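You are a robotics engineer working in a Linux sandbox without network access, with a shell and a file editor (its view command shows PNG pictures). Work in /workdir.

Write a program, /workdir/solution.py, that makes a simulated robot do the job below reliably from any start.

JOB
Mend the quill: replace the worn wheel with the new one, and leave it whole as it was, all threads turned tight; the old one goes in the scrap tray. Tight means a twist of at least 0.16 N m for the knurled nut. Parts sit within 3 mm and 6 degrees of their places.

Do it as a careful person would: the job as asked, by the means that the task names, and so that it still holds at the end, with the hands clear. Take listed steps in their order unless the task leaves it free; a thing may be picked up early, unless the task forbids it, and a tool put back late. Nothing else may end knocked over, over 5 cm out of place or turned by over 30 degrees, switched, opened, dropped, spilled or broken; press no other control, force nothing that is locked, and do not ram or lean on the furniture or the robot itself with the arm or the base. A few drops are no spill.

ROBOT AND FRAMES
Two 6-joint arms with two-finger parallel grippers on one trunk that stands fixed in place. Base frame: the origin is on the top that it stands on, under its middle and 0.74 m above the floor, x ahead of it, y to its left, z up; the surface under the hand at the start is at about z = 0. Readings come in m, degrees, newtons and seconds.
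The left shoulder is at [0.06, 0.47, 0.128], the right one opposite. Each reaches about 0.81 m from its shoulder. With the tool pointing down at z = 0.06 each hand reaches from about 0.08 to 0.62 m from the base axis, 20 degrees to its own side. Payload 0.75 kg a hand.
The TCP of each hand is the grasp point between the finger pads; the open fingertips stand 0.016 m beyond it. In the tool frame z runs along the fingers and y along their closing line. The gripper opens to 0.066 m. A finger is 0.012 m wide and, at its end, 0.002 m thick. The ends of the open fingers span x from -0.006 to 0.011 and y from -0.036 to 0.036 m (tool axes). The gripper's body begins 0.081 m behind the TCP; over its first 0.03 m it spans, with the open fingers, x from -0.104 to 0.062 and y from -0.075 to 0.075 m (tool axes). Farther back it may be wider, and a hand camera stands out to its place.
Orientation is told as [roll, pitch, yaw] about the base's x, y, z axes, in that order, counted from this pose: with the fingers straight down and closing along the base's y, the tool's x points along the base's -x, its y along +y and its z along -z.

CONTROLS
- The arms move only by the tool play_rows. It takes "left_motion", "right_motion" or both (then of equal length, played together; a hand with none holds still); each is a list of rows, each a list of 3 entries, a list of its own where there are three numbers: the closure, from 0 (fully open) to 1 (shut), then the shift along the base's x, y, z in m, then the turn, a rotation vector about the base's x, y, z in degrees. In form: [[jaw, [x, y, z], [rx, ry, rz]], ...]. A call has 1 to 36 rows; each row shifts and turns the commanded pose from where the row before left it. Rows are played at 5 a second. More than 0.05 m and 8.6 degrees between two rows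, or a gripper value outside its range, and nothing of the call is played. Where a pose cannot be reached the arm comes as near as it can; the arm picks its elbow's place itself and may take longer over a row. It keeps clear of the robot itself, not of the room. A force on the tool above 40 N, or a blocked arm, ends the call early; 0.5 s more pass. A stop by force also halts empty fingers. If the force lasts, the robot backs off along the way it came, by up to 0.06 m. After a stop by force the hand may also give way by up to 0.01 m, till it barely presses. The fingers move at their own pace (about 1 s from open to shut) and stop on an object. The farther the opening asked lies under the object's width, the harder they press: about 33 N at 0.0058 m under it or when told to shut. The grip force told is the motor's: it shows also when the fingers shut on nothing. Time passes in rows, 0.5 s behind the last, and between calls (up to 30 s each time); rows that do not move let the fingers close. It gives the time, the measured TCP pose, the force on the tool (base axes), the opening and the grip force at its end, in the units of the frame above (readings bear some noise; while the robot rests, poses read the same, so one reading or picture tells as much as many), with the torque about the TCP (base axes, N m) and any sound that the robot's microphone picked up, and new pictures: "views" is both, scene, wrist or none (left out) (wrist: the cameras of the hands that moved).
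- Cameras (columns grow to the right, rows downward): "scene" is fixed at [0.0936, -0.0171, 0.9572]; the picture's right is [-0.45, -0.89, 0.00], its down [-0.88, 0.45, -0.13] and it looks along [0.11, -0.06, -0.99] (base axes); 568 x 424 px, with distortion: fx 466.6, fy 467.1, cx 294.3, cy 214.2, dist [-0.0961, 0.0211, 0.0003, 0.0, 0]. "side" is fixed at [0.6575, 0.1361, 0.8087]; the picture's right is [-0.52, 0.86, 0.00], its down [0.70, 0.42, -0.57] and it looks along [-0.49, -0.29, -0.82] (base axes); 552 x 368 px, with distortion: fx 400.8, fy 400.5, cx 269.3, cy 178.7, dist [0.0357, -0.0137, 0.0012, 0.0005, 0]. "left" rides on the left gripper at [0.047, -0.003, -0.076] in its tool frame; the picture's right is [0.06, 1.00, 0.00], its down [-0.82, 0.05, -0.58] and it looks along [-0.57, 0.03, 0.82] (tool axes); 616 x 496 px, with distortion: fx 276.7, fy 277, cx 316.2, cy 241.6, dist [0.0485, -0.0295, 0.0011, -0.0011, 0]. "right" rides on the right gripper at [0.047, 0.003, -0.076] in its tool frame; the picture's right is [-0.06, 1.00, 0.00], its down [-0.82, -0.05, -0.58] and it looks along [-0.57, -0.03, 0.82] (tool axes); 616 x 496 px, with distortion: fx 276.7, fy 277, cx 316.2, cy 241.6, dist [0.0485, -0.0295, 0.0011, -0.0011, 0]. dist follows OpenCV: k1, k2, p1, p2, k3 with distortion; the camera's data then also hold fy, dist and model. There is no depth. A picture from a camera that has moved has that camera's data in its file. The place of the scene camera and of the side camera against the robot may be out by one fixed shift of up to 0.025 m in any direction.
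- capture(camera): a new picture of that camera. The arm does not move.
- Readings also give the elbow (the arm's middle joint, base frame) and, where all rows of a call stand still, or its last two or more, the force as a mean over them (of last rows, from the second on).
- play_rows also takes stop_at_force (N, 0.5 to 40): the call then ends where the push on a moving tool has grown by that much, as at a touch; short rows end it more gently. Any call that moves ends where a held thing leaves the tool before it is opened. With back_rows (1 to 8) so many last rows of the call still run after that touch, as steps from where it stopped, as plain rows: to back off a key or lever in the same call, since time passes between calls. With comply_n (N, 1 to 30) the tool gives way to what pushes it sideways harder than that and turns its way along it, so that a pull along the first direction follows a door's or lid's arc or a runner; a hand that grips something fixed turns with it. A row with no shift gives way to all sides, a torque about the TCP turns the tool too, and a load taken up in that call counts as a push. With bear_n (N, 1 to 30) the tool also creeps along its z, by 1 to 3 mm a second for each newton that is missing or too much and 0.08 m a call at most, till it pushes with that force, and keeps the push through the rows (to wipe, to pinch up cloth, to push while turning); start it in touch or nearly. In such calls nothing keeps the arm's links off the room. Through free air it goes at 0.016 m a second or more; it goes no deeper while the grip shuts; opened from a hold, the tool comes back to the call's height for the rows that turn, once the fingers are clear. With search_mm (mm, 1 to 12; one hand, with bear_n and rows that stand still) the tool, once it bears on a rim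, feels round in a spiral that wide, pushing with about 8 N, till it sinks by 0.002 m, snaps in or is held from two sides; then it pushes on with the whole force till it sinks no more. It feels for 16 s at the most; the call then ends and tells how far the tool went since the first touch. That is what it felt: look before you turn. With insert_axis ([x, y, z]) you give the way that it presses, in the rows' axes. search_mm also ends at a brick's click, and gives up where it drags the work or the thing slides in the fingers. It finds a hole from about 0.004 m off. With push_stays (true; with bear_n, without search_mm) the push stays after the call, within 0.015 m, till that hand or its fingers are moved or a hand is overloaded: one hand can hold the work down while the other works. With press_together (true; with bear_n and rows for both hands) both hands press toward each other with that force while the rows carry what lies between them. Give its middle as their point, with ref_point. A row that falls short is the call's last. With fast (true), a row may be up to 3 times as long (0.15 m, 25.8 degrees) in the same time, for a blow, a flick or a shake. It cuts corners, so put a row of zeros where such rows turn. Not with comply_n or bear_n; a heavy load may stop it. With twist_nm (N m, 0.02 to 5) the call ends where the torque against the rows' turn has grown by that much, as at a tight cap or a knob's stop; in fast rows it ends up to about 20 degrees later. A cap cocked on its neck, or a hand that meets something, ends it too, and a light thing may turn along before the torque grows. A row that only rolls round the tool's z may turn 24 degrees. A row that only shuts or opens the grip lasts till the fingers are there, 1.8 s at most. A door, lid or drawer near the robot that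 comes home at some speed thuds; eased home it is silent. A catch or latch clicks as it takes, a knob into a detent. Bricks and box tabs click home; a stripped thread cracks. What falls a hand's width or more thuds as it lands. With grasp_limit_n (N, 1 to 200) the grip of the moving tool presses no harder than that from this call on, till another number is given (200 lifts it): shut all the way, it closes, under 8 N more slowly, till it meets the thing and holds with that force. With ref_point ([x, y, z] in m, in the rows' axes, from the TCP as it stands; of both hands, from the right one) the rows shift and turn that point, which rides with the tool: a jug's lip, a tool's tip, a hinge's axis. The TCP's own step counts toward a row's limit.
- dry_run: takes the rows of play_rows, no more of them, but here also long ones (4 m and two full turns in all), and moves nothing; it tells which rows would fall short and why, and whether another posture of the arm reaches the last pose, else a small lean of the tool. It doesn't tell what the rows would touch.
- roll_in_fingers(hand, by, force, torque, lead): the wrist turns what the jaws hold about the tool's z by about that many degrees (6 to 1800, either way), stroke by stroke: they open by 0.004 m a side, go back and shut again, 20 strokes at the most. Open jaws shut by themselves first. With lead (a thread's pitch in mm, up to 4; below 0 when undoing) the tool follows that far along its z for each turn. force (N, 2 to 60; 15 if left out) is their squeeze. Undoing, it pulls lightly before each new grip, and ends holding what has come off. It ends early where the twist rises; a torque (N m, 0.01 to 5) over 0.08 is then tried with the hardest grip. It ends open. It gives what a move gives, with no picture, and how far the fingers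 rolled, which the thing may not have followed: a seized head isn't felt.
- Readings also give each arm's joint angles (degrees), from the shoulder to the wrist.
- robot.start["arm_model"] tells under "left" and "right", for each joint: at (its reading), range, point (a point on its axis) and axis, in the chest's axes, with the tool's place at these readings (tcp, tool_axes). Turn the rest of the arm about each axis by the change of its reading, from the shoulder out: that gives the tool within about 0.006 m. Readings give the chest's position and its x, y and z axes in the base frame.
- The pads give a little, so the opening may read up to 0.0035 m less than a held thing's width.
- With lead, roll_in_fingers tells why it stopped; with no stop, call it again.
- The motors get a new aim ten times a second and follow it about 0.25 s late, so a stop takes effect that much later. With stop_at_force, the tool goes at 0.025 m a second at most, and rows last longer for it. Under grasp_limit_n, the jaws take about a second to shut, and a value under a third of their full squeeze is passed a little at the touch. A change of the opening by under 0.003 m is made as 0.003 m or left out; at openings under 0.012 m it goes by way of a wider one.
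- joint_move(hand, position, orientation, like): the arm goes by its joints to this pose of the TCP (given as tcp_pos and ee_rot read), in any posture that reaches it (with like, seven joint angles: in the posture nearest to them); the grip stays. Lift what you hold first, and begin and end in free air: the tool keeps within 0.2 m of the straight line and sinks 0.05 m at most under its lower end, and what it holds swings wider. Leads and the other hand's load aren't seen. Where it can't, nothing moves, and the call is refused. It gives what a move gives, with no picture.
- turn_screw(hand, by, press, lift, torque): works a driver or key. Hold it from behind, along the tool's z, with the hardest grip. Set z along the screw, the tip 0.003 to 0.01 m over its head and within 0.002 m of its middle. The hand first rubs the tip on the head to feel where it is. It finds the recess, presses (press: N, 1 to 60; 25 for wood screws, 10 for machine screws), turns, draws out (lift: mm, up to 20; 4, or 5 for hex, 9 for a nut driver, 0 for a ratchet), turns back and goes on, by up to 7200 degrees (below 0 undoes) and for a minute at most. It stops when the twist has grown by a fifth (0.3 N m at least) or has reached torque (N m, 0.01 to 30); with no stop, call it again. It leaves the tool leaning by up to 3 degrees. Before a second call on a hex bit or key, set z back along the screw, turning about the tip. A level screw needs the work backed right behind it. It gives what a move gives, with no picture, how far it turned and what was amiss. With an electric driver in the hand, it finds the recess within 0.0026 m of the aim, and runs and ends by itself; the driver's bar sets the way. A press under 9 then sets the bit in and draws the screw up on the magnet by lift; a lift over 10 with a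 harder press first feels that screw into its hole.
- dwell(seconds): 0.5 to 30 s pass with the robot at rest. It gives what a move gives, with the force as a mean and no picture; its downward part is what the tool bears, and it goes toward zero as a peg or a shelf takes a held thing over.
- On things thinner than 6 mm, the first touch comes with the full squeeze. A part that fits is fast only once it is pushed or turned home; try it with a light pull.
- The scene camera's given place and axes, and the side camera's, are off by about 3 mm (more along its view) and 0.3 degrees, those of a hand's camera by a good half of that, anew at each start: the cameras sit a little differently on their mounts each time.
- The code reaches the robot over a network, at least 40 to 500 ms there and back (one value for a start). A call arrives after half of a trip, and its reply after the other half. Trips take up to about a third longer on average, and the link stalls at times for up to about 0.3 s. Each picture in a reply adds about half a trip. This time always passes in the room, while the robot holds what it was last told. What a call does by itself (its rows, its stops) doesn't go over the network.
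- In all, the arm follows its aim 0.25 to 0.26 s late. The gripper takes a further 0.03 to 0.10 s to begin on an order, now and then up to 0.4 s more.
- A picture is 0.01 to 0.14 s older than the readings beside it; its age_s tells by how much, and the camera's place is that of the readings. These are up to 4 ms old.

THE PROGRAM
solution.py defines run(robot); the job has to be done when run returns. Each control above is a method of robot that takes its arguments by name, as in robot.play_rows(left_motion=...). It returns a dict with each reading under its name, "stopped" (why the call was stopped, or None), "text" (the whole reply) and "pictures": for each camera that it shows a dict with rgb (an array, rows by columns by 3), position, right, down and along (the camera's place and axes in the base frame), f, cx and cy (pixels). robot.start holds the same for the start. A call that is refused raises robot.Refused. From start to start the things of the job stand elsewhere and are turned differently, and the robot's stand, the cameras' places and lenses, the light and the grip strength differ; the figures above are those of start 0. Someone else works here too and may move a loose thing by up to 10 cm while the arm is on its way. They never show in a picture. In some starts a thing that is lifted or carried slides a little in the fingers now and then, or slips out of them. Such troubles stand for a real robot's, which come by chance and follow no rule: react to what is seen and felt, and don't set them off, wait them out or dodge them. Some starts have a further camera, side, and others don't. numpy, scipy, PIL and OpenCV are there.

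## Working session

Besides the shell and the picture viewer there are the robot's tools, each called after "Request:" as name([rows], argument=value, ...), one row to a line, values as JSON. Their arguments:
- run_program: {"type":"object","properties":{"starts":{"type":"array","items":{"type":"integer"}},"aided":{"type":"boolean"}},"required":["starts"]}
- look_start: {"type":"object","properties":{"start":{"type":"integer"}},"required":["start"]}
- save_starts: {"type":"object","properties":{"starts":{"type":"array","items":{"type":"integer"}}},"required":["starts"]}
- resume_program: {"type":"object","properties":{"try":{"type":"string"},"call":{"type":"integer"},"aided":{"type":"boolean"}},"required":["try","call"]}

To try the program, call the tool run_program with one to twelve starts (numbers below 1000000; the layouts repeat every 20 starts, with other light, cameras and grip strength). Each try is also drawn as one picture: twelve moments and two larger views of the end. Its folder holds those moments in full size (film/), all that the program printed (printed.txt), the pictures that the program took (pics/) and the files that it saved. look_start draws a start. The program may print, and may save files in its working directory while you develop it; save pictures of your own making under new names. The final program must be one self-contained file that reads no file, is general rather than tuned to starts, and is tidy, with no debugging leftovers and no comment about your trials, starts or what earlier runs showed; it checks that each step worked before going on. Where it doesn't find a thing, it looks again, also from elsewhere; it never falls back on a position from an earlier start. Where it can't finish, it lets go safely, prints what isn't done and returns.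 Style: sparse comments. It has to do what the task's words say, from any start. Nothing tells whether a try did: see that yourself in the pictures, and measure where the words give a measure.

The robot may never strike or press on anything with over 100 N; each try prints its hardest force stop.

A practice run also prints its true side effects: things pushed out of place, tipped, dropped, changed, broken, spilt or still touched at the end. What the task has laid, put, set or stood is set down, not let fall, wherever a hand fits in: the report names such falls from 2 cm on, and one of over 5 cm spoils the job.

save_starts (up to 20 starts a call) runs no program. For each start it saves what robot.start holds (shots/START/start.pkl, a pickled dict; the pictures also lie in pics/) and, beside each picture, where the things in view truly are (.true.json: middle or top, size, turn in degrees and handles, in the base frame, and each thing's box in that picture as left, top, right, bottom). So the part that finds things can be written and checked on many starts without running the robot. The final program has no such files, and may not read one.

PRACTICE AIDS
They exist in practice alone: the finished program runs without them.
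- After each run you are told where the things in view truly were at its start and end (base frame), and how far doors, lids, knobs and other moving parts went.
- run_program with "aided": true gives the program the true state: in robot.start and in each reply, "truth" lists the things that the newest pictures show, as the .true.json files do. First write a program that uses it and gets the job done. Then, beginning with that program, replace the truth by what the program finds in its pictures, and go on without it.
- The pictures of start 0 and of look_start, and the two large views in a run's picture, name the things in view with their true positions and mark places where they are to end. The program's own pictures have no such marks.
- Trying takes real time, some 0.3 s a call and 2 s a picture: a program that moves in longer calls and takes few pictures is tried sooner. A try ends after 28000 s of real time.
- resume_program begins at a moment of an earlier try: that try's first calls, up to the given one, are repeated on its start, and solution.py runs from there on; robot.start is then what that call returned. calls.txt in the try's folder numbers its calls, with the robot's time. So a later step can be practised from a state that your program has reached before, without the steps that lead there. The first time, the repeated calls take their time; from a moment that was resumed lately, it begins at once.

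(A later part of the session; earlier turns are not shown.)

```bash
cd /workdir && cat dev/src/d_parts.py dev/src/e_arm.py
```

```text
# ---------------------------------------------------------------- the loose parts

class Part:
    """A round part. Its pose, or lie, is at the middle of its top, with z along its axis.

    profile runs (radius, z) from the top's hole round to the foot's; zones are rings (inner, outer, tints against
    the bench's); walls are cylinders (radius, top, foot, is a hole) whose outline shows in the channel;
    bite is how far below its top the fingertips take it.
    """

    def __init__(self, name, profile, seat, bite, zones, channel, walls=(), marks=None, either_way=False):
        self.name, self.profile, self.seat, self.bite = name, np.array(profile), seat, bite
        self.zones, self.channel, self.walls, self.marks, self.either_way = zones, channel, walls, marks, either_way
        self.radius, self.height = self.profile[:, 0].max(), -self.profile[:, 1].min()
        self.waist = self.profile[self.profile[:, 0] == self.radius, 1].mean()

    def middle(self, lie):
        return apply(lie, [0, 0, -self.height / 2])

    def foot(self, lie):
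        """The height of the part's lowest point."""
        return lie[2, 3] + (self.profile @ [-norm(lie[:2, 2]), lie[2, 2]]).min()

    def edges(self, eye):
        """What shows of the part from a point in its own frame."""
        found = [] if self.marks is None else [self.marks]
        for radius, top, foot, hole in self.walls:
            for z, facing in ((top, hole), (foot, not hole)):
                if z is not None:
                    rim = circle(radius, z, self.channel, count=48, hole=hole)
                    keep = (rim.points[:, :2] @ eye[:2] > radius ** 2) == facing
                    if hole:
                        other = foot if z == top else top
                        if other is not None:
                            through = eye + (rim.points - eye) * (other - eye[2]) / (z - eye[2])
                            keep &= norm(through[:, :2], axis=1) < radius - 0.0005
                    found.append(rim[keep])
        return sum(found[1:], found[0])

    def spot(self, view, centre, half, in_tray=False, count=1):
        """The likeliest places of the part by its colours as (score, xy), best first."""
        step, rim = 0.001, self.radius + 0.014
        cells = grid_about((0, 0), rim, step)
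        grid = grid_about(centre, np.add(half, rim), step)
        tints, shown = view.plan(view.tints(), grid, TRAY_FLOOR * in_tray + self.height)
        radii = norm(cells, axis=2)
        used, drawn = (radii > self.radius + 0.004) & (radii < rim), np.tile(TRAY_TINTS * in_tray, (*radii.shape, 1))
        for inner, outer, tint in self.zones:
            ring = (radii >= inner) & (radii < outer)
            drawn[ring], used = tint, used | ring
        mask, agreement, spread = np.float32(used), 0, 0
        for k, gain in enumerate((1, 2, 4)):
            image = np.float32((tints[..., k] - tints[..., k].mean()) * gain)
            template = np.float32((drawn[..., k] - drawn[used, k].mean()) * used * gain)
            total, squares = (cv2.matchTemplate(layer, mask, cv2.TM_CCORR) for layer in (image, image * image))
            agreement = agreement + 2 * cv2.matchTemplate(image, template, cv2.TM_CCORR)
            spread = spread + squares - total ** 2 / mask.sum() + (template ** 2).sum()
        score = agreement / spread * (cv2.matchTemplate(np.float32(shown), mask, cv2.TM_CCORR) > 0.8 * mask.sum())
        edge = len(cells) // 2
        return [(score[i, j], grid[i + edge, j + edge]) for i, j in peaks(score, count, 20)]

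    def shows(self, view, top):
        """Whether the part's face has its colour where its top would be."""
        inner, outer, tint = self.zones[1]
        grid = grid_about(top[:2], outer, 0.001)
        radii = norm(grid - top[:2], axis=2)
        face = wood_and_red(view, grid, top[2])[0][(radii > inner) & (radii < outer)]
        return np.median(norm((face - tint) * [1, 3, 4], axis=1)) < 0.6

    def fit(self, view, pose, sigma, steps):
        return search_edges(view, lambda pose: self.edges(apply(inv(pose), view.pose[:3, 3])), pose, sigma, steps)

    def agreement(self, view, middles, axes, reach):
        """How well the part, with each of these middles and axes, explains the colours and edges of a view."""
        distances = norm(view.pose[:3, 3] - middles, axis=1)
        sights = (view.pose[:3, 3] - middles) / distances[:, None]
        sides = np.cross(axes, sights + 1e-6)
        sides /= norm(sides, axis=1)[:, None]
        spokes = heading(np.arange(20) * np.pi / 10).T @ np.stack([sides, np.cross(sides, axes)], 1)
        radii, levels = (self.profile + [0, self.height / 2]).T[:, :, None, None]
        pixels = view.project(middles[:, None, None] + radii * spokes[:, None] + levels * axes[:, None, None])
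        out, up = np.diff(self.profile, axis=0).T[:, :, None]
        facing = out * (sights * axes).sum(1)[:, None, None] - up * (spokes * sights[:, None]).sum(2)[:, None]
        areas = np.maximum(facing, 0) * (radii[1:, 0] + radii[:-1, 0])
        tints = np.array([self.zones[1][2]] + [self.zones[-1][2]] * (len(out) - 1))[:, None]
        within = (likeness(view.shades_at((pixels[:, 1:] + pixels[:, :-1]) / 2), tints) * areas).sum((1, 2)) / areas.sum((1, 2))
        rays, every = heading(np.arange(16) * np.pi / 8), pixels.reshape(len(pixels), -1, 2)
        outline = np.take_along_axis(every, (every @ rays).argmax(1)[..., None], 1)
        around = likeness(view.shades_at(outline + rays.T * (reach + 2)), tints[-1]).mean(1)
        faces = np.pad(facing > 0, ((0, 0), (1, 1), (0, 0)))
        hollow = np.pad(out[:-1] * up[1:] > up[:-1] * out[1:], ((1, 1), (0, 0)))
        shown = np.where(hollow, faces[:, 1:] & faces[:, :-1], faces[:, 1:] | faces[:, :-1])
        rims = (view.sharpness(pixels, np.roll(pixels, 1, 2) - np.roll(pixels, -1, 2), reach) * shown).sum((1, 2)) / 2
        top, foot = pixels[:, radii.argmax(), ::10], pixels[:, radii.argmax() + 1, ::10]
        flanks = sum(view.sharpness(top + (foot - top) * share, (foot - top) / 3, reach).sum(1) for share in (0.2, 0.5, 0.8))
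        return 1.5 * within - 1.2 * around + (rims + flanks) * distances / (2 * np.pi * self.radius * view.focal[0])

    def lie(self, views, guess, spread, known=False):
        """How the part lies near a guess, and how well that agrees with the views; known keeps about the guess's tilt."""
        chance, count, kept = np.random.default_rng(0), 2000, 100
        axes = guess[:3, 2] * known + chance.normal(size=(count, 3)) * (0.02 if known else 1)
        if not known:
            axes[::3, :2] *= 0.02
            axes[1::3, 2] *= 0.02
        middles = self.middle(guess) + chance.uniform(-spread, spread, (count, 3))
        for scale in np.geomspace(1, 0.06, 12):
            axes /= norm(axes, axis=1)[:, None]
            resting = self.radius * norm(axes[:, :2], axis=1) + self.height / 2 * np.abs(axes[:, 2])
            if known:
                scores = -((middles[:, 2] - self.middle(guess)[2]) / 0.008) ** 2 - norm(axes - guess[:3, 2], axis=1) ** 2 * 8
            else:
                middles[:, 2] = np.clip(middles[:, 2], resting - 0.001, resting + 0.014)
                scores = 0.12 * np.exp(-(axes[:, 2] * norm(axes[:, :2], axis=1) / 0.07) ** 2)
            scores += np.mean([self.agreement(view, middles, axes, 1 + 3 * scale) for view in views], 0)
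            best, fresh = np.tile(np.argsort(-scores)[:kept], count // kept), (np.arange(count) >= kept)[:, None]
            middles = middles[best] + chance.normal(size=(count, 3)) * 0.003 * scale * fresh
            axes = axes[best] + chance.normal(size=(count, 3)) * (0.05 if known else 0.25) * scale * fresh
            axes[kept::7] *= 1 if known else -1
        axis = axes[0] * (-1 if self.either_way and axes[0, 2] < 0 and not known else 1)
        return along(axis, middles[0] + axis * self.height / 2), scores.max()


BLOTTER = circle(0.0215, 0, "light") + circle(0.0223, 0, "light", hole=True) + circle(0.0109, 0, "light", 0.5, 24, True)
WHEEL = [(0.0105, 0), (0.0225, 0), (0.028, 0), (0.028, -0.032), (0.0105, -0.032)]
NEW = Part("new wheel", WHEEL, 0.076, 0.018,
           [(0, 0.009, (-1.2, 0.24, 0)), (0.012, 0.021, (0.75, 0.29, -0.19)), (0.024, 0.028, (0.5, 0.25, 0))],
           "light", marks=BLOTTER)
WORN = Part("worn wheel", WHEEL, 0.076, 0.018,
            [(0, 0.009, (-1.2, 0.34, -0.16)), (0.012, 0.021, (0.32, 0.23, -0.15)), (0.024, 0.028, (0.15, 0.3, -0.15))],
            "light", marks=BLOTTER, either_way=True)
FLANGE = Part("flange", [(0.0105, 0), (0.02, 0), (0.02, -0.01), (0.0105, -0.01)], 0.108, 0.0062,
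              [(0, 0.008, (-0.6, 0.12, -0.05)), (0.012, 0.019, (-0.74, 0.36, -0.17))],
              "dark", [(0.0203, -0.0005, -0.0095, False), (0.0105, -0.0005, -0.0095, True)], either_way=True)
NUT = Part("nut", [(0.0066, 0), (0.016, 0), (0.016, -0.0105), (0.0125, -0.0105), (0.0125, -0.015), (0.0066, -0.015)],
           0.118, 0.0085, [(0, 0.005, (-1.3, 0.1, -0.05)), (0.008, 0.015, (-0.35, -0.47, 0))],
           "gold", [(0.0164, -0.0005, -0.0105, False), (0.0066, 0, None, True)])

PARTS = [NEW, WORN, FLANGE, NUT]
TRAY_HALF, TRAY_FLOOR, TRAY_RIM = np.array([0.075, 0.06]), 0.004, 0.026
TRAY_TINTS = np.array([-0.35, -0.12, 0.66])


def boss_is_up(views, lie):
    """Whether the face that the nut turns up has the step of its boss."""
    axis = lie[:3, 2] * np.sign(lie[2, 2])
    face = along(axis, NUT.middle(lie) + 0.005 * axis)
    spokes = apply(face, np.stack([circle(radius, 0, "").points for radius in np.linspace(0.009, 0.0145, 12)]))
    lights = np.log([map_coordinates(view.channel("light") + 12, view.project(spokes).T[::-1], order=1, mode="nearest")
                     for view in views])
    return np.median((lights[..., :-3] - lights[..., 3:]).max(2)) > 0.09


def wood_and_red(view, grid, z):
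    """The tints on the level z against the bench's, which cells show the bench, and which the scrap tray."""
    tints, shown = view.plan(view.shades, grid, z)
    return tints, shown & (np.abs(tints) < [0.7, 0.17, 0.11]).all(2), shown & (tints[..., 2] > 0.33)


def find_tray(view, centre, half, pull=0.0):
    """The tray's pose and the share of it that shows; whatever is neither wood nor red may hide it.

    pull draws the result toward the centre where the view leaves it open.
    """
    step = 0.002
    grid, cells = grid_about(centre, np.add(half, 0.1), step), grid_about((0, 0), 0.1, step)
    _, wood, red = wood_and_red(view, grid, TRAY_RIM * 0.6)
    wood = cv2.morphologyEx(np.float32(wood), cv2.MORPH_OPEN, np.ones((7, 7)))
    shares, yaws, grid = [], np.arange(0, 180, 4) * DEG, grid[50:-50, 50:-50]
    for yaw in yaws:
        inside = (np.abs(cells @ spin(UP * yaw)[:2, :2]) < TRAY_HALF).all(2)
        shares.append(cv2.matchTemplate(red - wood, np.float32(inside), cv2.TM_CCORR) / inside.sum())
    score = np.max(shares, 0) - pull * norm(grid - centre, axis=2)
    xy = grid[score >= score.max() - 0.005].mean(0)
    return frame(spin(UP * yaws[np.max(shares, (1, 2)).argmax()]), [*xy, 0]), np.max(shares)


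# ---------------------------------------------------------------- the arms

JOINTS, BORNE = [0, 1, 3, 4, 5, 6], 16
SLACK = np.array([0.2, 1.0, 0.45, 0.12, 0.2, 0.2]) * DEG
JITTER = np.array([0.07, 0.15, 0.12, 0.06, 0.08, 0.08]) * DEG
OFFSET_SIGMA = np.r_[[3 * DEG] * 6, 0.015, 0.015, 0.004]
DRIFT_SIGMA = np.r_[[0.001] * 3, [0.15 * DEG] * 3]
NOISE_SIGMA = np.r_[[0.0002] * 3, [0.04 * DEG] * 3]
FINGER = np.array([[0.0132, 0.0408, 0], [0.0102, 0.033, 0.0161], [-0.0002, 0.033, 0.0161], [-0.0049, 0.033, -0.0117]])
FULL_OPENING, TIP, WRIST, REACH, CRUISE = 0.066, 0.016, 0.2, 0.588, 0.18


class Arm:
    """One arm. Poses are true ones: the readings corrected by what the hand camera has seen of the quill."""

    def __init__(self, robot, side):
        self.robot, self.side = robot, side
        model = robot.start["arm_model"][side]
        chest = np.array(robot.start["chest position"])
        self.axes = [np.divide(model["axis"][j], norm(model["axis"][j])) for j in JOINTS]
        self.pivots = np.array(model["point"])[JOINTS] + chest
        self.rest = np.array(model["at"])[JOINTS] * DEG
        self.limits = np.array(model["range"])[JOINTS] * DEG
        self.limits[4, 0] = 12 * DEG  # a straight wrist cannot follow the tool's turns
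        self.tool = frame(Rotation.from_matrix(np.transpose(model["tool_axes"])).as_matrix(), model["tcp"] + chest)
        self.offsets, self.sightings, self.drift = np.zeros(9), [], []
        self.lag, self.unspent, self.jaw, self.aimed = np.zeros(6), np.zeros(6), 0.0, -UP
        self.held, self.grasp, self.width, self.lost = None, None, 0.0, {}
        self.note(robot.start)
        view = View(robot.start["pictures"][side])
        self.gains, self.mount, self.mount_share = view.balance(), inv(self.read) @ view.pose, 0.6
        self.find_fingers(view)

    def note(self, reply):
        def value(name):
            return np.array(reply[f"{self.side}_{name}"], float)

        self.joints = value("joint angles")[JOINTS] * DEG
        self.read = frame(Rotation.from_euler("xyz", value("ee_rot"), degrees=True).as_matrix() @ DOWNWARD, value("tcp_pos"))
        self.opening, self.force, self.torque = float(value("opening")), value("force"), value("wrist_torque")
        self.reply = reply

    def chain(self, joints):
        """The tool's pose and Jacobian at these joint angles."""
        carried, axes, pivots = np.eye(4), [], []
        for axis, pivot, angle in zip(self.axes, self.pivots, joints - self.rest):
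            axes.append(carried[:3, :3] @ axis)
            pivots.append(apply(carried, pivot))
            turn = cv2.Rodrigues(axis * angle)[0]
            carried = carried @ frame(turn, pivot - turn @ pivot)
        pose = carried @ self.tool
        return pose, np.c_[np.cross(axes, pose[:3, 3] - np.array(pivots)), axes].T

    def modelled(self, joints, read):
        pose = self.chain(joints + self.offsets[:6])[0] @ inv(self.chain(joints)[0]) @ read
        pose[:3, 3] += self.offsets[6:]
        return pose

    @staticmethod
    def kinship(a, b):
        step = gap(a, b)
        return np.exp(-0.5 * (norm(step[:3]) / 0.07) ** 2 - 0.5 * (norm(step[3:]) / 0.8) ** 2)

    @property
    def pose(self):
        drift = sum((self.kinship(self.read, read) * share for read, share in self.drift), np.zeros(6))
        return nudged(self.modelled(self.joints, self.read), drift)

    def learn(self, seen, information):
        """Take in a sighting of the tool's true pose: fit the joints' offsets, and what is left as a local drift."""
        self.sightings.append((self.joints, self.read, seen, inv(information + np.eye(6)) + np.diag(NOISE_SIGMA ** 2)))
        reads = [sighting[1] for sighting in self.sightings]
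        spread = np.kron([[self.kinship(a, b) for a in reads] for b in reads], np.diag(DRIFT_SIGMA ** 2))
        for k, sighting in enumerate(self.sightings):
            spread[6 * k:6 * k + 6, 6 * k:6 * k + 6] += sighting[3]
        weights, prior = inv(spread), np.diag(OFFSET_SIGMA ** -2)

        def misses():
            return np.concatenate([gap(self.modelled(joints, read), true) for joints, read, true, _ in self.sightings])

        for _ in range(3):
            slopes = np.vstack([np.c_[self.chain(s[0] + self.offsets[:6])[1], np.eye(6, 3)] for s in self.sightings])
            self.offsets = self.offsets + np.linalg.solve(slopes.T @ weights @ slopes + prior,
                                                          slopes.T @ weights @ misses() - prior @ self.offsets)
        self.drift = list(zip(reads, (weights @ misses()).reshape(-1, 6) * DRIFT_SIGMA ** 2))

    def solve(self, target, joints):
        """Joint angles near the given ones for a true pose, and by how much they miss it."""
        goal = self.chain(self.joints + self.offsets[:6])[0]
        goal = nudged(goal, gap(self.pose, target))
        scale = np.r_[1, 1, 1, 0.2, 0.2, 0.2]
        for _ in range(25):
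            pose, jacobian = self.chain(joints + self.offsets[:6])
            miss, jacobian = gap(pose, goal) * scale, jacobian * scale[:, None]
            if norm(miss) < 2e-5:
                break
            change = np.linalg.solve(jacobian.T @ jacobian + 1e-5 * np.eye(6), jacobian.T @ miss)
            joints = np.clip(joints + change / max(1, np.abs(change).max() / 0.3), *(self.limits + [4 * DEG, -4 * DEG]).T)
        return joints, norm(miss)

    def track(self, targets, pace):
        """Step straight from pose to pose; gives the joint angles, their miss, and how many steps their leg has."""
        joints = self.joints
        for start, target in zip((self.pose, *targets), targets):
            step = gap(start, target)
            count = int(max(norm(step[:3]) / pace, norm(step[3:]) / (8 * DEG))) + 1
            for share in np.arange(1, count + 1) / count:
                joints, miss = self.solve(nudged(start, step * share), joints)
                yield joints, miss, count

    def can_go(self, targets):
        """Whether the joints can follow this way, and the robot lets them."""
        way, misses, _ = zip(*self.track(targets, 0.04))
        poses = [self.read] + [self.chain(joints)[0] for joints in way[::-(len(way) // 36 + 1)][::-1]]
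        motion = self.motion(list(map(gap, poses, poses[1:])))
        return max(misses) < 0.004 and "fall short" not in self.robot.dry_run(**motion)["text"]

    def reaches(self, xy, z, yaw, lean):
        """Whether the arm gets to this pose with its wrist well bent, and up from it to where it travels."""
        joints, facing = self.rest, self.facing(xy)
        if self.span(hand_pose(xy, CRUISE, yaw, lean)) > REACH:
            return False
        for share, height in ((0, z), (0.5, z), (1, z), (1, (z + CRUISE) / 2), (1, CRUISE)):
            joints, miss = self.solve(hand_pose(xy, height, facing + (yaw - facing) * share, lean * share), joints)
            if share == 1 and (miss > 0.001 or joints[4] < 25 * DEG or abs(joints[3]) > 100 * DEG):
                return False
        return True

    @property
    def lean(self):
        """The hand's lean at which the held part is upright."""
        return np.arctan2(-self.grasp[0, 2], -self.grasp[2, 2]) * (abs(self.grasp[1, 2]) < 0.7)

    def facing(self, xy):
        return bearing(xy[:2] - self.pivots[1, :2] - self.offsets[6:8])

    def span(self, pose):
        """How far the wrist is from the shoulder."""
        return norm(pose[:3, 3] - WRIST * pose[:3, 2] - self.pivots[1] - self.offsets[6:])

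    def posture(self, pose):
        """A pose as x, y, z, yaw and lean, the yaw within half a turn of the arm's own heading."""
        facing = self.facing(pose[:3, 3])
        yaw = facing + (bearing(pose[:3, 1]) - np.pi / 2 - facing + np.pi) % (2 * np.pi) - np.pi
        return np.r_[pose[:3, 3], yaw, np.arcsin(pose[:2, 2] @ heading(yaw))]

    def call(self, name, **arguments):
        self.note(getattr(self.robot, name)(**arguments))
        if self.held and self.opening < self.width - 0.005:
            part, self.held = self.held, None
            self.lost[part] = self.pose[:2, 3]
            raise Setback(f"the {part.name} slipped out of the fingers")
        return self.reply

    def motion(self, steps):
        return {f"{self.side}_motion": [[self.jaw, step[:3].tolist(), (step[3:] / DEG).tolist()] for step in steps]}

    def send(self, steps, **options):
        """Play steps of the commanded pose, and keep track of the axis that the wrist rolls about."""
        for first in range(0, len(steps), 36):
            some = steps[first:first + 36]
            reply = self.call("play_rows", **self.motion(some), **options)
            if reply["stopped"] or "out of reach" in reply["text"]:
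                if "torque" not in (reply["stopped"] or ""):
                    self.lag, self.aimed = np.zeros(6), self.read[:3, 2]
                return False
            for step in some:
                self.aimed = spin(step[3:]) @ self.aimed
        return True

    def play(self, aims, rest=0):
        """Lead the motors' aim through these joint angles."""
        poses = [self.chain(aim)[0] for aim in [self.joints + self.lag, *aims]]
        steps = []
        for step in map(gap, poses, poses[1:]):
            parts = int(max(norm(step[:3]) / 0.049, norm(step[3:]) / (8.4 * DEG))) + 1
            steps += [step / parts] * parts
        if not self.send(steps + [np.zeros(6)] * rest):
            return False
        self.lag = np.clip(aims[-1] - self.joints, -SLACK, SLACK)
        self.unspent = aims[-1] - self.joints - self.lag
        return True

    def relax(self):
        self.play([self.joints])

    @property
    def twist(self):
        """The last joint's angle, counter-clockwise from above."""
        return self.joints[5] * np.sign(self.chain(self.joints)[1][5, 5])

    def roll_to(self, twist, pace=23 * DEG, rise=0.0, **options):
        """Turn the last joint alone."""
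        angle = twist - self.twist
        count = int(abs(angle) / pace) + 1
        return self.send([np.r_[UP * rise, -self.aimed * angle] / count] * count, **options)

    def move(self, *targets, pace=0.03):
        """Go straight from pose to pose, with each joint's aim ahead by what its friction holds back."""
        joints, lag, aims = self.joints, self.lag, []
        for after, _, count in self.track(targets, pace):
            urge = np.minimum(np.abs(after - joints) * count / (0.3 * DEG), 1)
            joints, lag = after, lag + (np.sign(after - joints) * SLACK - lag) * urge
            aims.append(joints + lag)
        far = np.abs(joints - self.joints).max() > 5 * DEG
        arrived = self.play(aims)
        if arrived and far:
            self.lag = lag
        return arrived

    def lower(self, target, step=0.003, stay=False):
        """Go down to a pose in short steps, or until something bears the tool; gives what is left of the way.

        The push that has built up by then is taken back, unless it is to stay.
        """
        left, strain, refused = self.pose[2, 3] - target[2, 3], np.zeros(6), 0.0
        for _ in range(int(left / step) + 8):
            if left < 0.0007 or refused > max(0.006, 1.5 * step):
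                break
            wanted = min(step, left)
            if not self.move(raised(self.pose, -wanted) if refused else raised(target, left - wanted), pace=0.003):
                return self.pose[2, 3] - target[2, 3]
            sunk = left - (self.pose[2, 3] - target[2, 3])
            left -= sunk
            refused, strain = (refused + wanted - sunk, strain + self.unspent) if sunk < wanted / 3 else (0.0, self.unspent)
            if self.force[2] > BORNE:
                refused = np.inf
        if refused:
            self.lag = self.lag + strain
            if not stay:
                self.relax()
        return left

    def settle(self, target, across=0.0005, along=0.001, tilt=0.4 * DEG, tries=8):
        """Work the tool onto a nearby pose, each time with the few joints that bring it nearest."""
        allowed = np.r_[across, across, along, tilt, tilt, 3 * tilt]
        for _ in range(tries):
            miss = gap(self.pose, target) / allowed
            if max(norm(miss[:2]), abs(miss[2]), norm(miss[3:5]), abs(miss[5])) < 1:
                return True
            jacobian = self.chain(self.joints + self.offsets[:6])[1] / allowed[:, None]
            options = []
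            for used in map(np.array, itertools.product((False, True), repeat=6)):
                if used.any():
                    change, some = np.zeros(6), jacobian[:, used]
                    change[used] = np.linalg.solve(some.T @ some + np.eye(used.sum()) / (2 * DEG) ** 2, some.T @ miss)
                    options.append((norm(miss - jacobian @ change) ** 2 + ((some * JITTER[used]) ** 2).sum() * 0.5, change))
            change = min(options, key=lambda option: option[0])[1]
            if norm(miss[:3] * allowed[:3]) > 0.05 or not self.play([self.joints + change + np.sign(change) * SLACK], rest=1):
                raise Setback(f"the {self.side} hand did not get to its place")
            if self.force[2] > BORNE:
                self.lag = self.lag + self.unspent
                break
        return False

    def grip(self, width):
        self.jaw = float(np.clip(1 - width / FULL_OPENING, 0, 1))
        self.call("play_rows", **self.motion(np.zeros((2, 6))))
        return self.opening

    def look(self):
        """A picture from the hand camera at its true place."""
        reply = self.call("play_rows", **self.motion(np.zeros((1, 6))), views="wrist")
        view = View(reply["pictures"][self.side], self.gains)
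        view.pose = self.pose @ self.mount
        return view

    def find_fingers(self, view):
        """Correct the camera's place on the hand by the outline of the open fingers, until that is well known."""
        if self.mount_share < 0.9 and self.opening > FULL_OPENING - 0.0005:
            tool, view.pose = view.pose @ inv(self.mount), self.mount
            edges = polyline(FINGER[::-1] * [1, -1, 1], 8, "dark") + polyline(FINGER, 8, "dark")
            steps = offsets_grid(*[np.arange(-6, 7) * 0.001] * 3, [0], [0], [0])
            found, share = search_edges(view, lambda _: edges, np.eye(4), np.r_[[0.003] * 3, 0, 0, 0], steps)
            if share > self.mount_share:
                self.mount, self.mount_share = inv(found) @ self.mount, share
            view.pose = tool @ self.mount
```

```bash
cd /workdir && cat dev/src/f_bench.py
```

```text
# ---------------------------------------------------------------- finding things and getting about

# The hand as nested prisms in its own frame: least x, greatest x, half width, and the z where each ends.
HAND = np.array([[-0.006, 0.013, 0.041, 0.016], [-0.02, 0.025, 0.055, -0.012], [-0.025, 0.03, 0.075, -0.045],
                 [-0.104, 0.062, 0.075, -0.075], [-0.135, 0.07, 0.075, -0.111]])
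LOAD = np.array([[-0.03, 0.03, 0.036, 0.034]])
LEANS, HIGHEST = np.arange(-35, 51, 5) * DEG, 0.3


def ring(xy, radius, z):
    return circle(radius, z, "", count=24).points + np.r_[xy[:2], 0]


def column(xy, radius, foot, top):
    return np.vstack([ring(xy, radius, z) for z in np.arange(top, foot, -0.015)])


MAST = np.vstack([column((0, 0), 0.05, 0, 0.06), *(ring((-0.27 * z, 0), 0.03, z) for z in np.arange(0.07, 0.5, 0.015))])


class Bench:
    """What is known of the bench, and the ways to look it over and move about it."""

    def __init__(self, robot):
        self.robot = robot
        self.arms = [Arm(robot, "left"), Arm(robot, "right")]
        self.gains = View(robot.start["pictures"]["scene"]).balance()
        self.quill, self.axis, self.tray, self.worker, self.before = None, BENCH_MIDDLE, None, None, None
        self.stack, self.places, self.fallen, self.failed = [WORN, FLANGE, NUT], {}, set(), []
        self.fixtures, self.spots = MAST, np.zeros((0, 2))

    def obstacles(self, but=None):
        """Points on what stands about; low things are charted lower than they are, to let the fingers near them."""
        points = [ring(top, part.radius, top[2] - 0.004) for part, top in self.places.items() if part is not but]
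        points += [column(self.axis, part.radius + 0.003, part.seat, part.seat + part.height)
                   for part in self.stack if part is not but]
        if self.tray is not None:
            rim = rectangle(-TRAY_HALF[0], *TRAY_HALF, TRAY_RIM - 0.004, 16, "").points
            points.append(apply(self.tray, np.vstack([rim, -0.03 * UP])))
        return np.vstack([self.fixtures, *points])

    def solids(self):
        return BODY + [(part.radius + 0.001, part.seat, part.seat + part.height) for part in self.stack]

    @staticmethod
    def room(pose, obstacles, loaded=False):
        """The least distance between the hand and the obstacles."""
        x, y, z = apply(inv(pose), obstacles).T[:, :, None]
        least, greatest, half, end = np.vstack([HAND, LOAD] if loaded else [HAND]).T
        beyond = np.stack([np.maximum(least - x, x - greatest), np.abs(y) - half, np.maximum(z - end, -WRIST - 0.05 - z)])
        return (norm(np.maximum(beyond, 0), axis=0) + np.minimum(beyond.max(0), 0)).min()

    def stance(self, arm, xy, part, leans, pose_at, cost=lambda yaw, lean: 0.0):
        """The best yaw and lean at which the arm gets to pose_at(yaw, lean) near xy with room for the hand, or None."""
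        obstacles, facing, options = self.obstacles(but=part), arm.facing(xy), []
        obstacles = obstacles[norm(obstacles[:, :2] - xy, axis=1) < 0.35]
        for turn, lean in itertools.product(np.arange(-160, 161, 5) * DEG, leans):
            price = cost(facing + turn, lean) + 0.004 * abs(turn) + 0.02 * max(abs(turn) - 2, 0)
            if price < np.inf:
                pose = pose_at(facing + turn, lean)
                room = self.room(pose, np.vstack([obstacles, -UP]))
                if room > 0.002:
                    options.append((price - min(room, 0.02), facing + turn, lean, pose[2, 3]))
        within = ((yaw, lean) for _, yaw, lean, z in sorted(options) if arm.reaches(xy, z, yaw, lean))
        return next((stance for stance in itertools.islice(within, 60) if self.legs(arm, pose_at(*stance), part)), None)

    def route(self, arm, postures, part):
        """Poses through these postures, each high enough to clear what is in the way."""
        points, obstacles, heights = [postures[0]], self.obstacles(but=part), []
        for start, end in zip(postures, postures[1:]):
            count = int(max(norm((end - start)[:2]) / 0.025, abs(end - start)[3:].max() / (16 * DEG))) + 1
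            points += list(np.linspace(start, end, count + 1)[1:])
        for x, y, least, yaw, lean in points:
            usual = max(least, CRUISE)
            clear = (z for z in np.r_[np.arange(least, usual, 0.01), np.arange(usual, HIGHEST, 0.01)]
                     if self.room(hand_pose((x, y), z, yaw, lean), obstacles, bool(arm.held)) > (0.03 if z < usual else 0.005))
            heights.append(next(clear, usual))
        heights = np.minimum(np.maximum.accumulate(heights), np.maximum.accumulate(heights[::-1])[::-1])
        return [hand_pose(point[:2], z, *point[3:]) for point, z in zip(points, heights)]

    def legs(self, arm, target, part=None):
        """The moves that bring the hand to a pose: directly, or else upright on the way. None if neither can be made."""
        start, end = arm.posture(arm.pose), arm.posture(target)
        upright = [np.r_[x, y, max(z, 0.1), yaw, 0] for x, y, z, yaw, _ in (start, end)]
        for postures in ([start, end], [start, *upright, end]):
            first, *way, last = self.route(arm, postures, part)
            rise = [first] if first[2, 3] > start[2] + 0.01 else []
            way += [last, target] if last[2, 3] > end[2] + 0.005 else [target]
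            if norm((end - start)[:2]) < 0.02 and abs(end - start)[3:].max() < 20 * DEG:
                rise, way = [], [target]
            if arm.can_go(rise + way):
                return [leg for leg in (rise, way) if leg]
        return None

    def travel(self, arm, target, part=None):
        legs = self.legs(arm, target, part)
        if not legs or not all(arm.move(*leg, pace=0.04) for leg in legs):
            raise Setback(f"the {arm.side} arm was held up on its way")

    def other(self, arm):
        return self.arms[arm is self.arms[0]]

    def park(self, arm):
        home = hand_pose(arm.pivots[1, :2] * [1, 1.05] + [0.33, 0], 0.25, 0)
        if norm(gap(arm.pose, home)[:3]) > 0.04:
            self.travel(arm, home)

    def views(self):
        """Pictures of the bench, from one place after another."""
        for arm in self.arms:
            self.park(arm)
        yield View(self.robot.capture(camera="scene")["pictures"]["scene"], self.gains)
        for arm in self.arms:
            for turn, distance in ((20, 0.25), (50, 0.25), (80, 0.25), (65, 0.42), (40, 0.42)):
                yaw = -np.sign(arm.pivots[1, 1]) * turn * DEG
                self.park(self.other(arm))
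                self.travel(arm, hand_pose(arm.pivots[1, :2] + distance * heading(yaw), 0.26, yaw))
                yield arm.look()

    def survey(self):
        """Find the quill, the new wheel and the tray."""
        for view in self.views():
            self.before = self.before or view
            (score, self.axis, yaw), = find_plate(view, BENCH_MIDDLE, BENCH_HALF * 0.75, np.arange(0, 360, 6) * DEG)
            if score > 0.95:
                break
        else:
            raise Trouble("the quill was not found")
        self.quill = frame(spin(UP * yaw), [*self.axis, 0])
        self.chart(view)
        if not any(self.notice(other, NEW, BENCH_MIDDLE, BENCH_HALF) for other in itertools.chain([view], self.views())):
            raise Trouble("the new wheel was not found")
        self.notice_tray(view, BENCH_MIDDLE, BENCH_HALF) or self.locate_tray()
        self.worker = min(self.arms, key=lambda arm: norm(self.axis - arm.pivots[1, :2]))

    def chart(self, view):
        """Note what stands tall and where the bench is bare."""
        step = 0.005
        grid = grid_about(BENCH_MIDDLE, BENCH_HALF + 0.1, step)
        tints, wood, _ = wood_and_red(view, grid, 0)
        solid = cv2.morphologyEx(np.uint8(~wood), cv2.MORPH_CLOSE, disc(5))
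        solid = cv2.morphologyEx(solid, cv2.MORPH_OPEN, disc(17)) * (norm(grid - self.axis, axis=2) > 0.11)
        # Large pale things are the leaflet, which slopes back from its foot, and the wall.
        pale = solid * (cv2.dilate(cv2.blur(tints[..., 0], (13, 13)), np.ones((15, 15))) > 0.25)
        pale = cv2.dilate(cv2.morphologyEx(pale, cv2.MORPH_CLOSE, disc(25)), np.ones((1, 7))) > 0
        rows = np.arange(len(grid))[:, None]
        depth = step * (rows - np.maximum.accumulate(rows * ~pale))
        slope = np.dstack([grid, np.minimum(1.4 * depth, 0.27)])
        plate = [np.insert(grid_about((0, 0), PLATE_HALF, 0.01).reshape(-1, 2), 2, PLATE_TOP - 0.005, 1),
                 rectangle(-PLATE_HALF[0], *PLATE_HALF, PLATE_TOP - 0.005, 16, "").points,
                 *(ring(BOLT_AT * signs, 0.006, 0.008)[::4] for signs in itertools.product((-1, 1), repeat=2))]
        body = [column(self.axis, radius + 0.003, foot, top) for radius, foot, top in [*BODY, (0.006, 0.12, STUD_TOP)]]
        self.fixtures = np.vstack([MAST, slope[::3, ::3][pale[::3, ::3]], apply(self.quill, np.vstack(plate)), *body])
        self.spots = grid[::2, ::2][step * cv2.distanceTransform(np.uint8(wood), cv2.DIST_L2, 5)[::2, ::2] > 0.055]

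    def open_at(self, xy):
        return norm(self.fixtures[self.fixtures[:, 2] > 0.05, :2] - xy, axis=1).min() > 0.011

    def notice(self, view, part, centre, half, least=0.58):
        """Note where a loose part lies, if the view shows it."""
        for score, xy in part.spot(view, centre[:2], half, count=3):
            rivals = [other.spot(view, xy, 0.004)[0][0] for other in PARTS if other is not part]
            if score > max(least, *rivals) and norm(xy - self.axis) > 0.045 and self.open_at(xy):
                self.places[part] = np.r_[xy, part.height]
                return True
        return False

    def notice_tray(self, view, centre, half):
        tray, share = find_tray(view, centre, half)
        if share > 0.25:
            self.tray = tray
        return share > 0.25

    def changes(self, view, part):
        """Where the bench has come to look like a part since the survey, likeliest first."""
        step, z = 0.002, 0.7 * part.height + 0.003
        grid = grid_about(BENCH_MIDDLE, BENCH_HALF + BENCH_BORDER, step)
        (now, shown), (then, _) = view.plan(view.shades, grid, z), self.before.plan(self.before.shades, grid, z)
        stack = [(other.radius + 0.002, other.seat, other.seat + other.height) for other in PARTS]
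        shown &= ~behind(view.pose[:3, 3], np.insert(grid, 2, z, 2).reshape(-1, 3), self.quill, stack).reshape(shown.shape)
        for other, top in self.places.items():
            shown &= norm(grid - top[:2], axis=2) > other.radius + 0.003
        signs = np.float32(np.tanh((contrast(now, then) / 0.25) ** 2) * likeness(now, part.zones[-1][2]) * shown)
        score = np.subtract(*(cv2.GaussianBlur(signs, (0, 0), size * part.radius / step) for size in (0.6, 1.5)))
        score *= np.exp(-(norm(grid - self.axis, axis=2) / 0.45) ** 2)
        return [grid[cell] for cell in peaks(score, 3, 15) if score[cell] > 0.06 and self.open_at(grid[cell])]

    def guesses(self, part):
        """Places where a lost part may lie, from one view after another."""
        if part in self.places:
            yield self.places.pop(part)[:2]
        for count, view in enumerate(self.views()):
            if count == 0:
                yield from self.changes(view, part)
            if self.notice(view, part, BENCH_MIDDLE, BENCH_HALF + BENCH_BORDER, least=0.42):
                yield self.places.pop(part)[:2]
            if count == 0:
                yield from [arm.lost[part] for arm in self.arms if part in arm.lost]
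                yield from self.axis + 0.06 * heading(np.arange(8) * np.pi / 4).T

    def locate_tray(self):
        if not any(self.notice_tray(view, BENCH_MIDDLE, BENCH_HALF) for view in self.views()):
            raise Trouble("the scrap tray was not found")

    def sight(self, arm, rough=False):
        """Look at the quill, and correct the arm's idea of its own pose by it."""
        view, pose, seen = arm.look(), arm.pose, self.quill
        arm.find_fingers(view)
        if rough:
            (_, xy, yaw), = find_plate(view, self.axis, 0.07, bearing(seen[:3, 0]) + np.arange(-9, 10, 3) * DEG, (0.94, 1, 1.06))
            seen = frame(spin(UP * yaw), [*xy, 0])
        edges = PLATE[~behind(view.pose[:3, 3], apply(seen, PLATE.points), seen, self.solids())]
        if rough:
            seen = fit_edges(view, edges, seen, np.r_[[0.02] * 3, [0.1] * 3], [6, 4, 3])[0]
        if NUT in self.stack:
            edges += circle(0.0051, STUD_TOP, "light", count=24)
        reaches, sigma = ([10, 6, 4, 3, 2, 2], 0.01) if len(arm.sightings) < 3 else ([4, 3, 2, 2], 0.004)
        seen, share, information = fit_edges(view, edges, seen, np.repeat([sigma, 4 * sigma], 3), reaches,
                                             pivot=(seen @ inv(self.quill) @ pose)[:3, 3])
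        if share > 0.7:
            arm.learn(self.quill @ inv(seen) @ pose, information)
            view.pose = arm.pose @ arm.mount
        return view, share > 0.7

    def calibrate(self, arm, lean=0.0):
        """Sight the quill from several sides, ending over it."""
        if arm.sightings:
            return
        arm.grip(FULL_OPENING)
        facing = arm.facing(self.axis)
        for back, aside, z, turn in ((0.05, 0, 0.24, 0), (0.06, 0.07, 0.21, -35), (0.06, -0.07, 0.21, 35), (0.1, 0, 0.19, 0),
                                     (0.03, 0, 0.2, 0), (0, 0, 0.17, 0)):
            xy = self.axis - (back + 0.15 * lean) * heading(facing) + aside * heading(facing + np.pi / 2)
            while arm.span(hand_pose(xy, z, facing + turn * DEG, lean)) > REACH + 0.005:
                xy = xy - 0.01 * heading(facing)
            self.travel(arm, hand_pose(xy, z, facing + turn * DEG, lean))
            self.sight(arm, rough=not arm.sightings)
        if len(arm.sightings) < 3:
            raise Trouble(f"the {arm.side} hand's camera could not make out the quill")
```

```bash
cd /workdir && sed -n 1,330p dev/src/g_job.py
```

```text
# ---------------------------------------------------------------- handling the parts

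FOUND = 1.3
PAD_ENDS = np.array([[-0.001, 0, TIP], [0.011, 0, TIP]])


def reaching(part, lie, yaw, lean=0.0):
    """The tool's pose with the flat of its fingertips either side of a part that lies so."""
    tilt, hand = norm(lie[:2, 2]), hand_pose((0, 0), 0, yaw, lean)
    pad = [0.0015 + max(0.003 * tilt, 0.007 * np.sin(lean)), 0, TIP - part.bite - part.waist - 0.006 * tilt]
    hand[:3, 3] = apply(lie, UP * part.waist) - hand[:3, :3] @ pad
    return raised(hand, max(part.foot(lie) + 0.0025 - apply(hand, PAD_ENDS)[:, 2].min(), 0))


def setting(arm, xy, floor, yaw):
    """The tool's pose that has the held part on a floor, as nearly upright as the hand can lean."""
    hand = hand_pose((0, 0), 0, yaw, np.clip(arm.lean, LEANS[0], LEANS[-1]))
    lowest = min(arm.held.foot(hand @ arm.grasp), *apply(hand, PAD_ENDS)[:, 2])
    return frame(hand[:3, :3], np.r_[xy - arm.held.middle(hand @ arm.grasp)[:2], floor - lowest])


def holding(grasp, top, yaw):
    """The tool's pose that has the grasped part upright with its top at this point."""
    axis = grasp[:3, 2]
    side = np.array([0, 1, 0]) - axis * axis[1]
    side /= norm(side)
    return frame(spin(UP * yaw), top) @ inv(frame(np.c_[np.cross(side, axis), side, axis], grasp[:3, 3]))


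class Handling(Bench):
    """Picking parts up and setting them down."""

    def engage(self, arm):
        """Clear the way for an arm and have it ready; gives its yaw and lean at the quill."""
        self.park(self.other(arm))
        facing = arm.facing(self.axis)
        lean = 0.0
        while arm is not self.worker and arm.span(hand_pose(self.axis, CRUISE, facing, lean)) > REACH - 0.01 and lean < 0.6:
            lean += 5 * DEG
        self.calibrate(arm, lean)
        return facing, lean

    def locate(self, part):
        """Find a lost part, and how it lies."""
        for xy in self.guesses(part):
            for _ in range(2):
                arms = sorted(self.arms, key=lambda arm: norm(xy - arm.pivots[1, :2]) - 0.1 * bool(arm.sightings))
                views = next(filter(None, (self.look_round(arm, xy, part) for arm in arms)), [])
                lie = self.recognise(views, xy, part) if views else None
                if lie is not None:
                    return lie
                if not any(self.notice(view, part, xy, 0.12) for view in views):
                    break
                xy = self.places.pop(part)[:2]
        raise Trouble(f"the {part.name} was not found")

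    def recognise(self, views, xy, part):
        lie, score = part.lie(views, frame(place=[*xy, part.height + 0.01]), 0.022)
        if part is NUT and abs(lie[2, 2]) > 0.85 and boss_is_up(views, lie) != (lie[2, 2] < 0):
            lie = along(-lie[:3, 2], apply(lie, -UP * part.height))
        middle = part.middle(lie)
        if score < FOUND or norm(middle[:2] - self.axis) < 0.034:
            return None
        self.places[part] = middle * [1, 1, 2] - UP * part.foot(lie)
        return lie

    def look_round(self, arm, xy, part):
        """Clear views of a place from three sides, if the arm can have them."""
        obstacles, outline, poses, views = self.obstacles(), ring(xy, 0.7 * part.radius, part.height), [], []
        for lean in (0, 15 * DEG, 30 * DEG):
            for yaw in arm.facing(xy) + np.arange(-110, 111, 10) * DEG if len(poses) < 5 else ():
                pose = hand_pose(xy - (0.025 + 0.16 * lean) * heading(yaw), CRUISE - 0.005, yaw, lean)
                hidden = behind((pose @ arm.mount)[:3, 3], outline, self.quill, self.solids()).any()
                if not hidden and self.room(pose, obstacles) > 0.015 and arm.reaches(pose[:2, 3], pose[2, 3], yaw, lean):
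                    poses.append(pose)
        if len(poses) >= 5:
            self.engage(arm)
            arm.grip(FULL_OPENING)
            middle = len(poses) // 2
            for side in (poses[:middle], poses[middle:-1], poses[:middle:-1]):
                pose = next((pose for pose in side if self.legs(arm, pose)), None)
                if pose is not None:
                    self.travel(arm, pose)
                    views.append(arm.look())
        return views

    def way_to(self, arm, part, lie):
        """The best yaw and lean to take a part at: across its width, so that it can be set down upright, and unlike
        those that have failed."""
        def cost(yaw, lean):
            x, y, z = (inv(hand_pose((0, 0), 0, yaw, lean)) @ lie)[:3, 2]
            upright = np.arctan2(-x, -z)
            doubt = sum(0.06 * np.exp(-(norm(np.subtract(stance, (yaw, lean))) / 0.5) ** 2) for stance in self.failed)
            if abs(y) > 0.97:
                return doubt + 0.12 - 0.5 * (abs(y) - 1) + 0.06 * abs(lean)
            if abs(y) > (0.12 if part.radius > 0.025 else 0.26):
                return np.inf
            unrighted = abs(upright - np.clip(upright, LEANS[0], LEANS[-1]))
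            return (doubt + 0.08 * abs(y) + 0.012 * bool(lean) + (0.03 + 1.3 * remote ** 2) * abs(lean) + 0.01 * abs(upright)
                    + 0.02 * unrighted + 0.1 * max(unrighted - 0.6, 0))

        remote = norm(lie[:2, 3] - self.axis)
        return self.stance(arm, part.middle(lie)[:2], part, LEANS, lambda *stance: reaching(part, lie, *stance), cost)

    def way_down(self, arm, xy):
        """The best yaw to set the held part down at."""
        lean = np.clip(arm.lean, LEANS[0], LEANS[-1])
        stance = self.stance(arm, xy, arm.held, [lean], lambda yaw, _: setting(arm, xy, TRAY_FLOOR, yaw))
        return stance and stance[0]

    @staticmethod
    def close_on(arm, part, width):
        arm.relax()
        if abs(arm.grip(0) - width + 0.001) > 0.003:
            raise Setback(f"the fingers missed the {part.name}")

    @staticmethod
    def come_round(arm, part, pose, height):
        """Bring the open fingers down round a part from this far above."""
        arm.settle(raised(pose, height + 0.008), 0.0012, 0.004, DEG, tries=4)
        if arm.lower(raised(pose, 0.002), 0.005) > 0.003:
            raise Setback(f"the fingers met something above the {part.name}")

    @staticmethod
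    def hold(arm, part, lie):
        """Note that the part is held; the fingers have squared it up in their closing direction."""
        grasp = inv(arm.pose) @ lie
        axis = grasp[:3, 2] * ([0, 1, 0] if abs(grasp[1, 2]) > 0.7 else [1, 0, 1])
        axis /= norm(axis)
        arm.held, arm.width = part, arm.opening
        arm.grasp = along(axis, part.middle(grasp) * [1, 0, 1] + axis * part.height / 2)

    def take(self, arm, part, lie, yaw, lean):
        pose = reaching(part, lie, yaw, lean)
        self.come_round(arm, part, pose, part.bite + part.radius * norm(lie[:2, 2]))
        arm.settle(pose, 0.001, 0.0015, 0.7 * DEG, tries=4)
        self.close_on(arm, part, part.height if abs(pose[:3, 1] @ lie[:3, 2]) > 0.7 else 2 * part.radius)
        self.hold(arm, part, lie)

    @staticmethod
    def examine(arm):
        """Measure how the part sits in the fingers."""
        view = arm.look()
        view.pose = arm.mount
        steps = offsets_grid(np.arange(-20, 21) * 0.0005, [0], np.arange(-8, 20) * 0.001, [0], np.arange(-3, 4) * 6 * DEG, [0])
        steps = steps[steps[:, 2] < TIP + 0.002 - arm.grasp[2, 3]]
        if len(steps) and abs(arm.lean) < 50 * DEG and abs(arm.grasp[1, 2]) < 0.7:
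            grasp, share = arm.held.fit(view, arm.grasp, np.r_[0.002, 0.0007, 0.002, 0.3 * DEG, 2 * DEG, 0], steps)
            if share > 0.55:
                arm.grasp = grasp
        view.pose = arm.pose @ arm.mount
        return view

    @staticmethod
    def lift(arm, height):
        if not arm.move(raised(arm.pose, height), pace=0.015):
            raise Setback(f"the {arm.side} hand was held back")

    def release(self, arm, height):
        arm.held = None
        arm.grip(min(arm.opening + 0.013, FULL_OPENING))
        self.lift(arm, height + 0.02)

    @staticmethod
    def measure(view, part, top):
        """The exact pose of an upright part whose top is about there."""
        ray = (top - view.pose[:3, 3]) / (top - view.pose[:3, 3])[2]
        steps = offsets_grid(*[np.arange(-8, 9) * 0.0008] * 2, np.arange(-3, 7) * 0.002)
        steps = np.c_[steps[:, :2], np.zeros((len(steps), 4))] + np.outer(steps[:, 2], np.r_[ray, 0, 0, 0])
        pose, share = part.fit(view, frame(place=top), np.r_[0.002, 0.002, 0.002, 0, 0, 0], steps)
        if share < 0.55:
            raise Setback(f"the {part.name} could not be made out")
        return pose

    def pick(self, arm, part, lie, yaw, lean):
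        """Pick a loose part up; False if it lies elsewhere than was thought."""
        arm.grip(min(2 * part.radius + 0.022, FULL_OPENING))
        height = part.bite + part.radius * norm(lie[:2, 2])
        for above in (0.07, height + 0.016):
            self.travel(arm, raised(reaching(part, lie, yaw, lean), above), part)
            view = arm.look()
            if part in self.fallen:
                lie, score = part.lie([view], lie, 0.01, known=True)
                if score < (0.6 if above < 0.07 else 0.8) * FOUND:
                    return False
            elif above < 0.07:
                lie = self.measure(view, part, lie[:3, 3])
            elif not self.notice(view, part, lie[:3, 3], 0.14):
                self.fallen.add(part)
                return False
            elif norm((self.places[part] - lie[:3, 3])[:2]) > 0.02:
                return False
            else:
                lie = frame(place=self.places[part])
        self.take(arm, part, lie, yaw, lean)
        del self.places[part]
        self.lift(arm, 0.04)
        return True

    def put(self, arm, xy, floor, yaw):
        """Set the held part down from just above the place; one that is not yet upright tips over by itself."""
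        part, pose = arm.held, setting(arm, xy, floor, yaw)
        if arm.lower(raised(pose, 0.008), 0.009) > 0.012 or arm.lower(raised(pose, -0.012)) > 0.021:
            self.lift(arm, 0.03)
            raise Setback(f"something is in the way of the {part.name}")
        lie = pose @ arm.grasp
        self.places[part] = np.r_[xy, floor + part.height]
        self.fallen = self.fallen - {part} if lie[2, 2] > 0.98 else self.fallen | {part}
        self.release(arm, part.bite + part.radius * norm(lie[:2, 2]))

    def free_spot(self, arm, taker):
        """A bare place near the quill with room for the hand, in easy reach of the arm that is to take the part."""
        spots = self.spots
        gaps = KDTree(self.obstacles()[:, :2]).query(spots)[0]
        out = norm(spots - taker.pivots[1, :2], axis=1)
        cost = norm(spots - self.axis, axis=1) + 3 * np.maximum(0.09 - gaps, 0) + 2 * np.maximum(np.abs(out - 0.37) - 0.08, 0)
        near = norm(spots - arm.pivots[1, :2], axis=1) < 0.55 + 0.17 * abs(np.sin(np.clip(arm.lean, LEANS[0], LEANS[-1])))
        for k in np.argsort(cost):
            yaw = self.way_down(arm, spots[k]) if near[k] and gaps[k] > 0.05 else None
            if yaw is not None:
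                return spots[k], yaw
        raise Trouble(f"there is no room to put the {arm.held.name} down")

    def put_aside(self, arm, taker):
        part = arm.held
        for _ in range(4):
            xy, yaw = self.free_spot(arm, taker)
            self.travel(arm, setting(arm, xy, 0.045, yaw))
            view = self.examine(arm)
            for other in set(self.places) - self.fallen:
                self.notice(view, other, xy, 0.08)
            if norm(self.obstacles()[:, :2] - xy, axis=1).min() > 0.04:
                return self.put(arm, xy, 0, yaw)
        raise Setback(f"no free place was found for the {part.name}")

    def fetch(self, part, taker, leeway=4 * DEG):
        """Get a loose part into this arm's hand, with no more lean than leeway; if need be by way of a better place."""
        for _ in range(8):
            if part not in self.places:
                self.fallen.add(part)
            lie = self.locate(part) if part in self.fallen else frame(place=self.places[part])
            for arm in sorted(self.arms, key=lambda arm: arm is not taker):
                self.park(self.other(arm))
                stance = self.way_to(arm, part, lie)
                if stance:
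                    break
            else:
                raise Trouble(f"the {part.name} lies where no hand gets at it")
            self.engage(arm)
            self.failed.append(stance)
            if self.pick(arm, part, lie, *stance):
                self.failed = []
                if arm is taker and abs(arm.lean) < leeway and abs(arm.grasp[1, 2]) < 0.7:
                    return self.fallen.discard(part)
                self.put_aside(arm, taker)
        raise Setback(f"the {part.name} could not be picked up")


# ---------------------------------------------------------------- the job

WHOLE = [NEW, FLANGE, NUT]
SWEEP, TURN, PITCH, THREAD = 160 * DEG, 360 * DEG, 0.00175, 0.0106
NUT_CLEAR, TIGHT_READING, SEATED = 0.044, 0.28, 0.0028
SHIFTS = [np.zeros(2)] * 2 + [size * heading(k * 2.4) for k, size in enumerate(np.linspace(0.001, 0.0025, 8))]


class Job(Handling):
    def __init__(self, robot):
        super().__init__(robot)
        self.scrapped, self.tight, self.jammed = False, False, False

    def seat(self, part, lift=0.0):
        return frame(place=[*self.axis, part.seat + part.height + lift])

    def inspect(self, part):
        """Look whether a part is the topmost on the spindle; gives how far above its seat it stands, or None.

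        Unless it is seen to be seated, the answer is confirmed from other sides.
        """
        arm, lifts, gone = self.worker, [], 1.0
        yaw = self.engage(arm)[0]
        steps = offsets_grid([0], [0], np.arange(-0.002, STUD_TOP + 0.003 - part.seat, 0.0005), [0], [0], [0])
        for turn in (0, 40 * DEG, -40 * DEG):
            self.travel(arm, hand_pose(self.axis, CRUISE, yaw + turn))
            if arm.opening < min(2 * part.radius + 0.01, FULL_OPENING - 0.002):
                arm.grip(min(2 * part.radius + 0.014, FULL_OPENING))
            view = self.sight(arm)[0]
            pose, share = part.fit(view, self.seat(part), np.r_[0.0003, 0.0003, 0.002, 0, 0, 0], steps)
            lifts.append(pose[2, 3] - self.seat(part)[2, 3] if share > 0.4 and part.shows(view, pose[:3, 3]) else gone)
            if lifts[0] < SEATED or (turn and np.ptp(lifts) < 0.0015):
                break
        self.stack = [other for other in self.stack if other is not part]
        if np.median(lifts) == gone:
            return None
        self.stack.append(part)
        self.places.pop(part, None)
        self.fallen.discard(part)
        return np.median(lifts)

    def round_nut(self):
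        """Bring the worker's fingers round the nut; gives its height above its seat, or None if it is gone."""
        arm = self.worker
        lift = self.inspect(NUT)
        if lift is not None:
            lift = np.clip(lift, 0, THREAD)
            self.come_round(arm, NUT, reaching(NUT, self.seat(NUT, lift), arm.posture(arm.pose)[3]), NUT.bite)
        return lift

    def grip_nut(self, lift, twist):
        arm = self.worker
        arm.relax()
        arm.grip(NUT_CLEAR)
        if not arm.roll_to(twist):
            raise Setback("the fingers met something beside the nut")
        arm.settle(reaching(NUT, self.seat(NUT, lift), arm.posture(arm.pose)[3]), 0.001, 0.0015, 0.7 * DEG, 6)
        self.close_on(arm, NUT, 2 * NUT.radius)

    def wrench(self, step, count):
        """Turn the gripped nut in small steps, giving the twist that the wrist feels, while the fingers stay round it."""
        arm = self.worker
        start, felt = arm.pose, []
        for _ in range(count):
            arm.roll_to(arm.twist + step)
            felt.append(-arm.torque[2] * np.sign(step))
            yield felt
            if norm(gap(start, arm.pose)[:2]) > 0.003:
                return
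```

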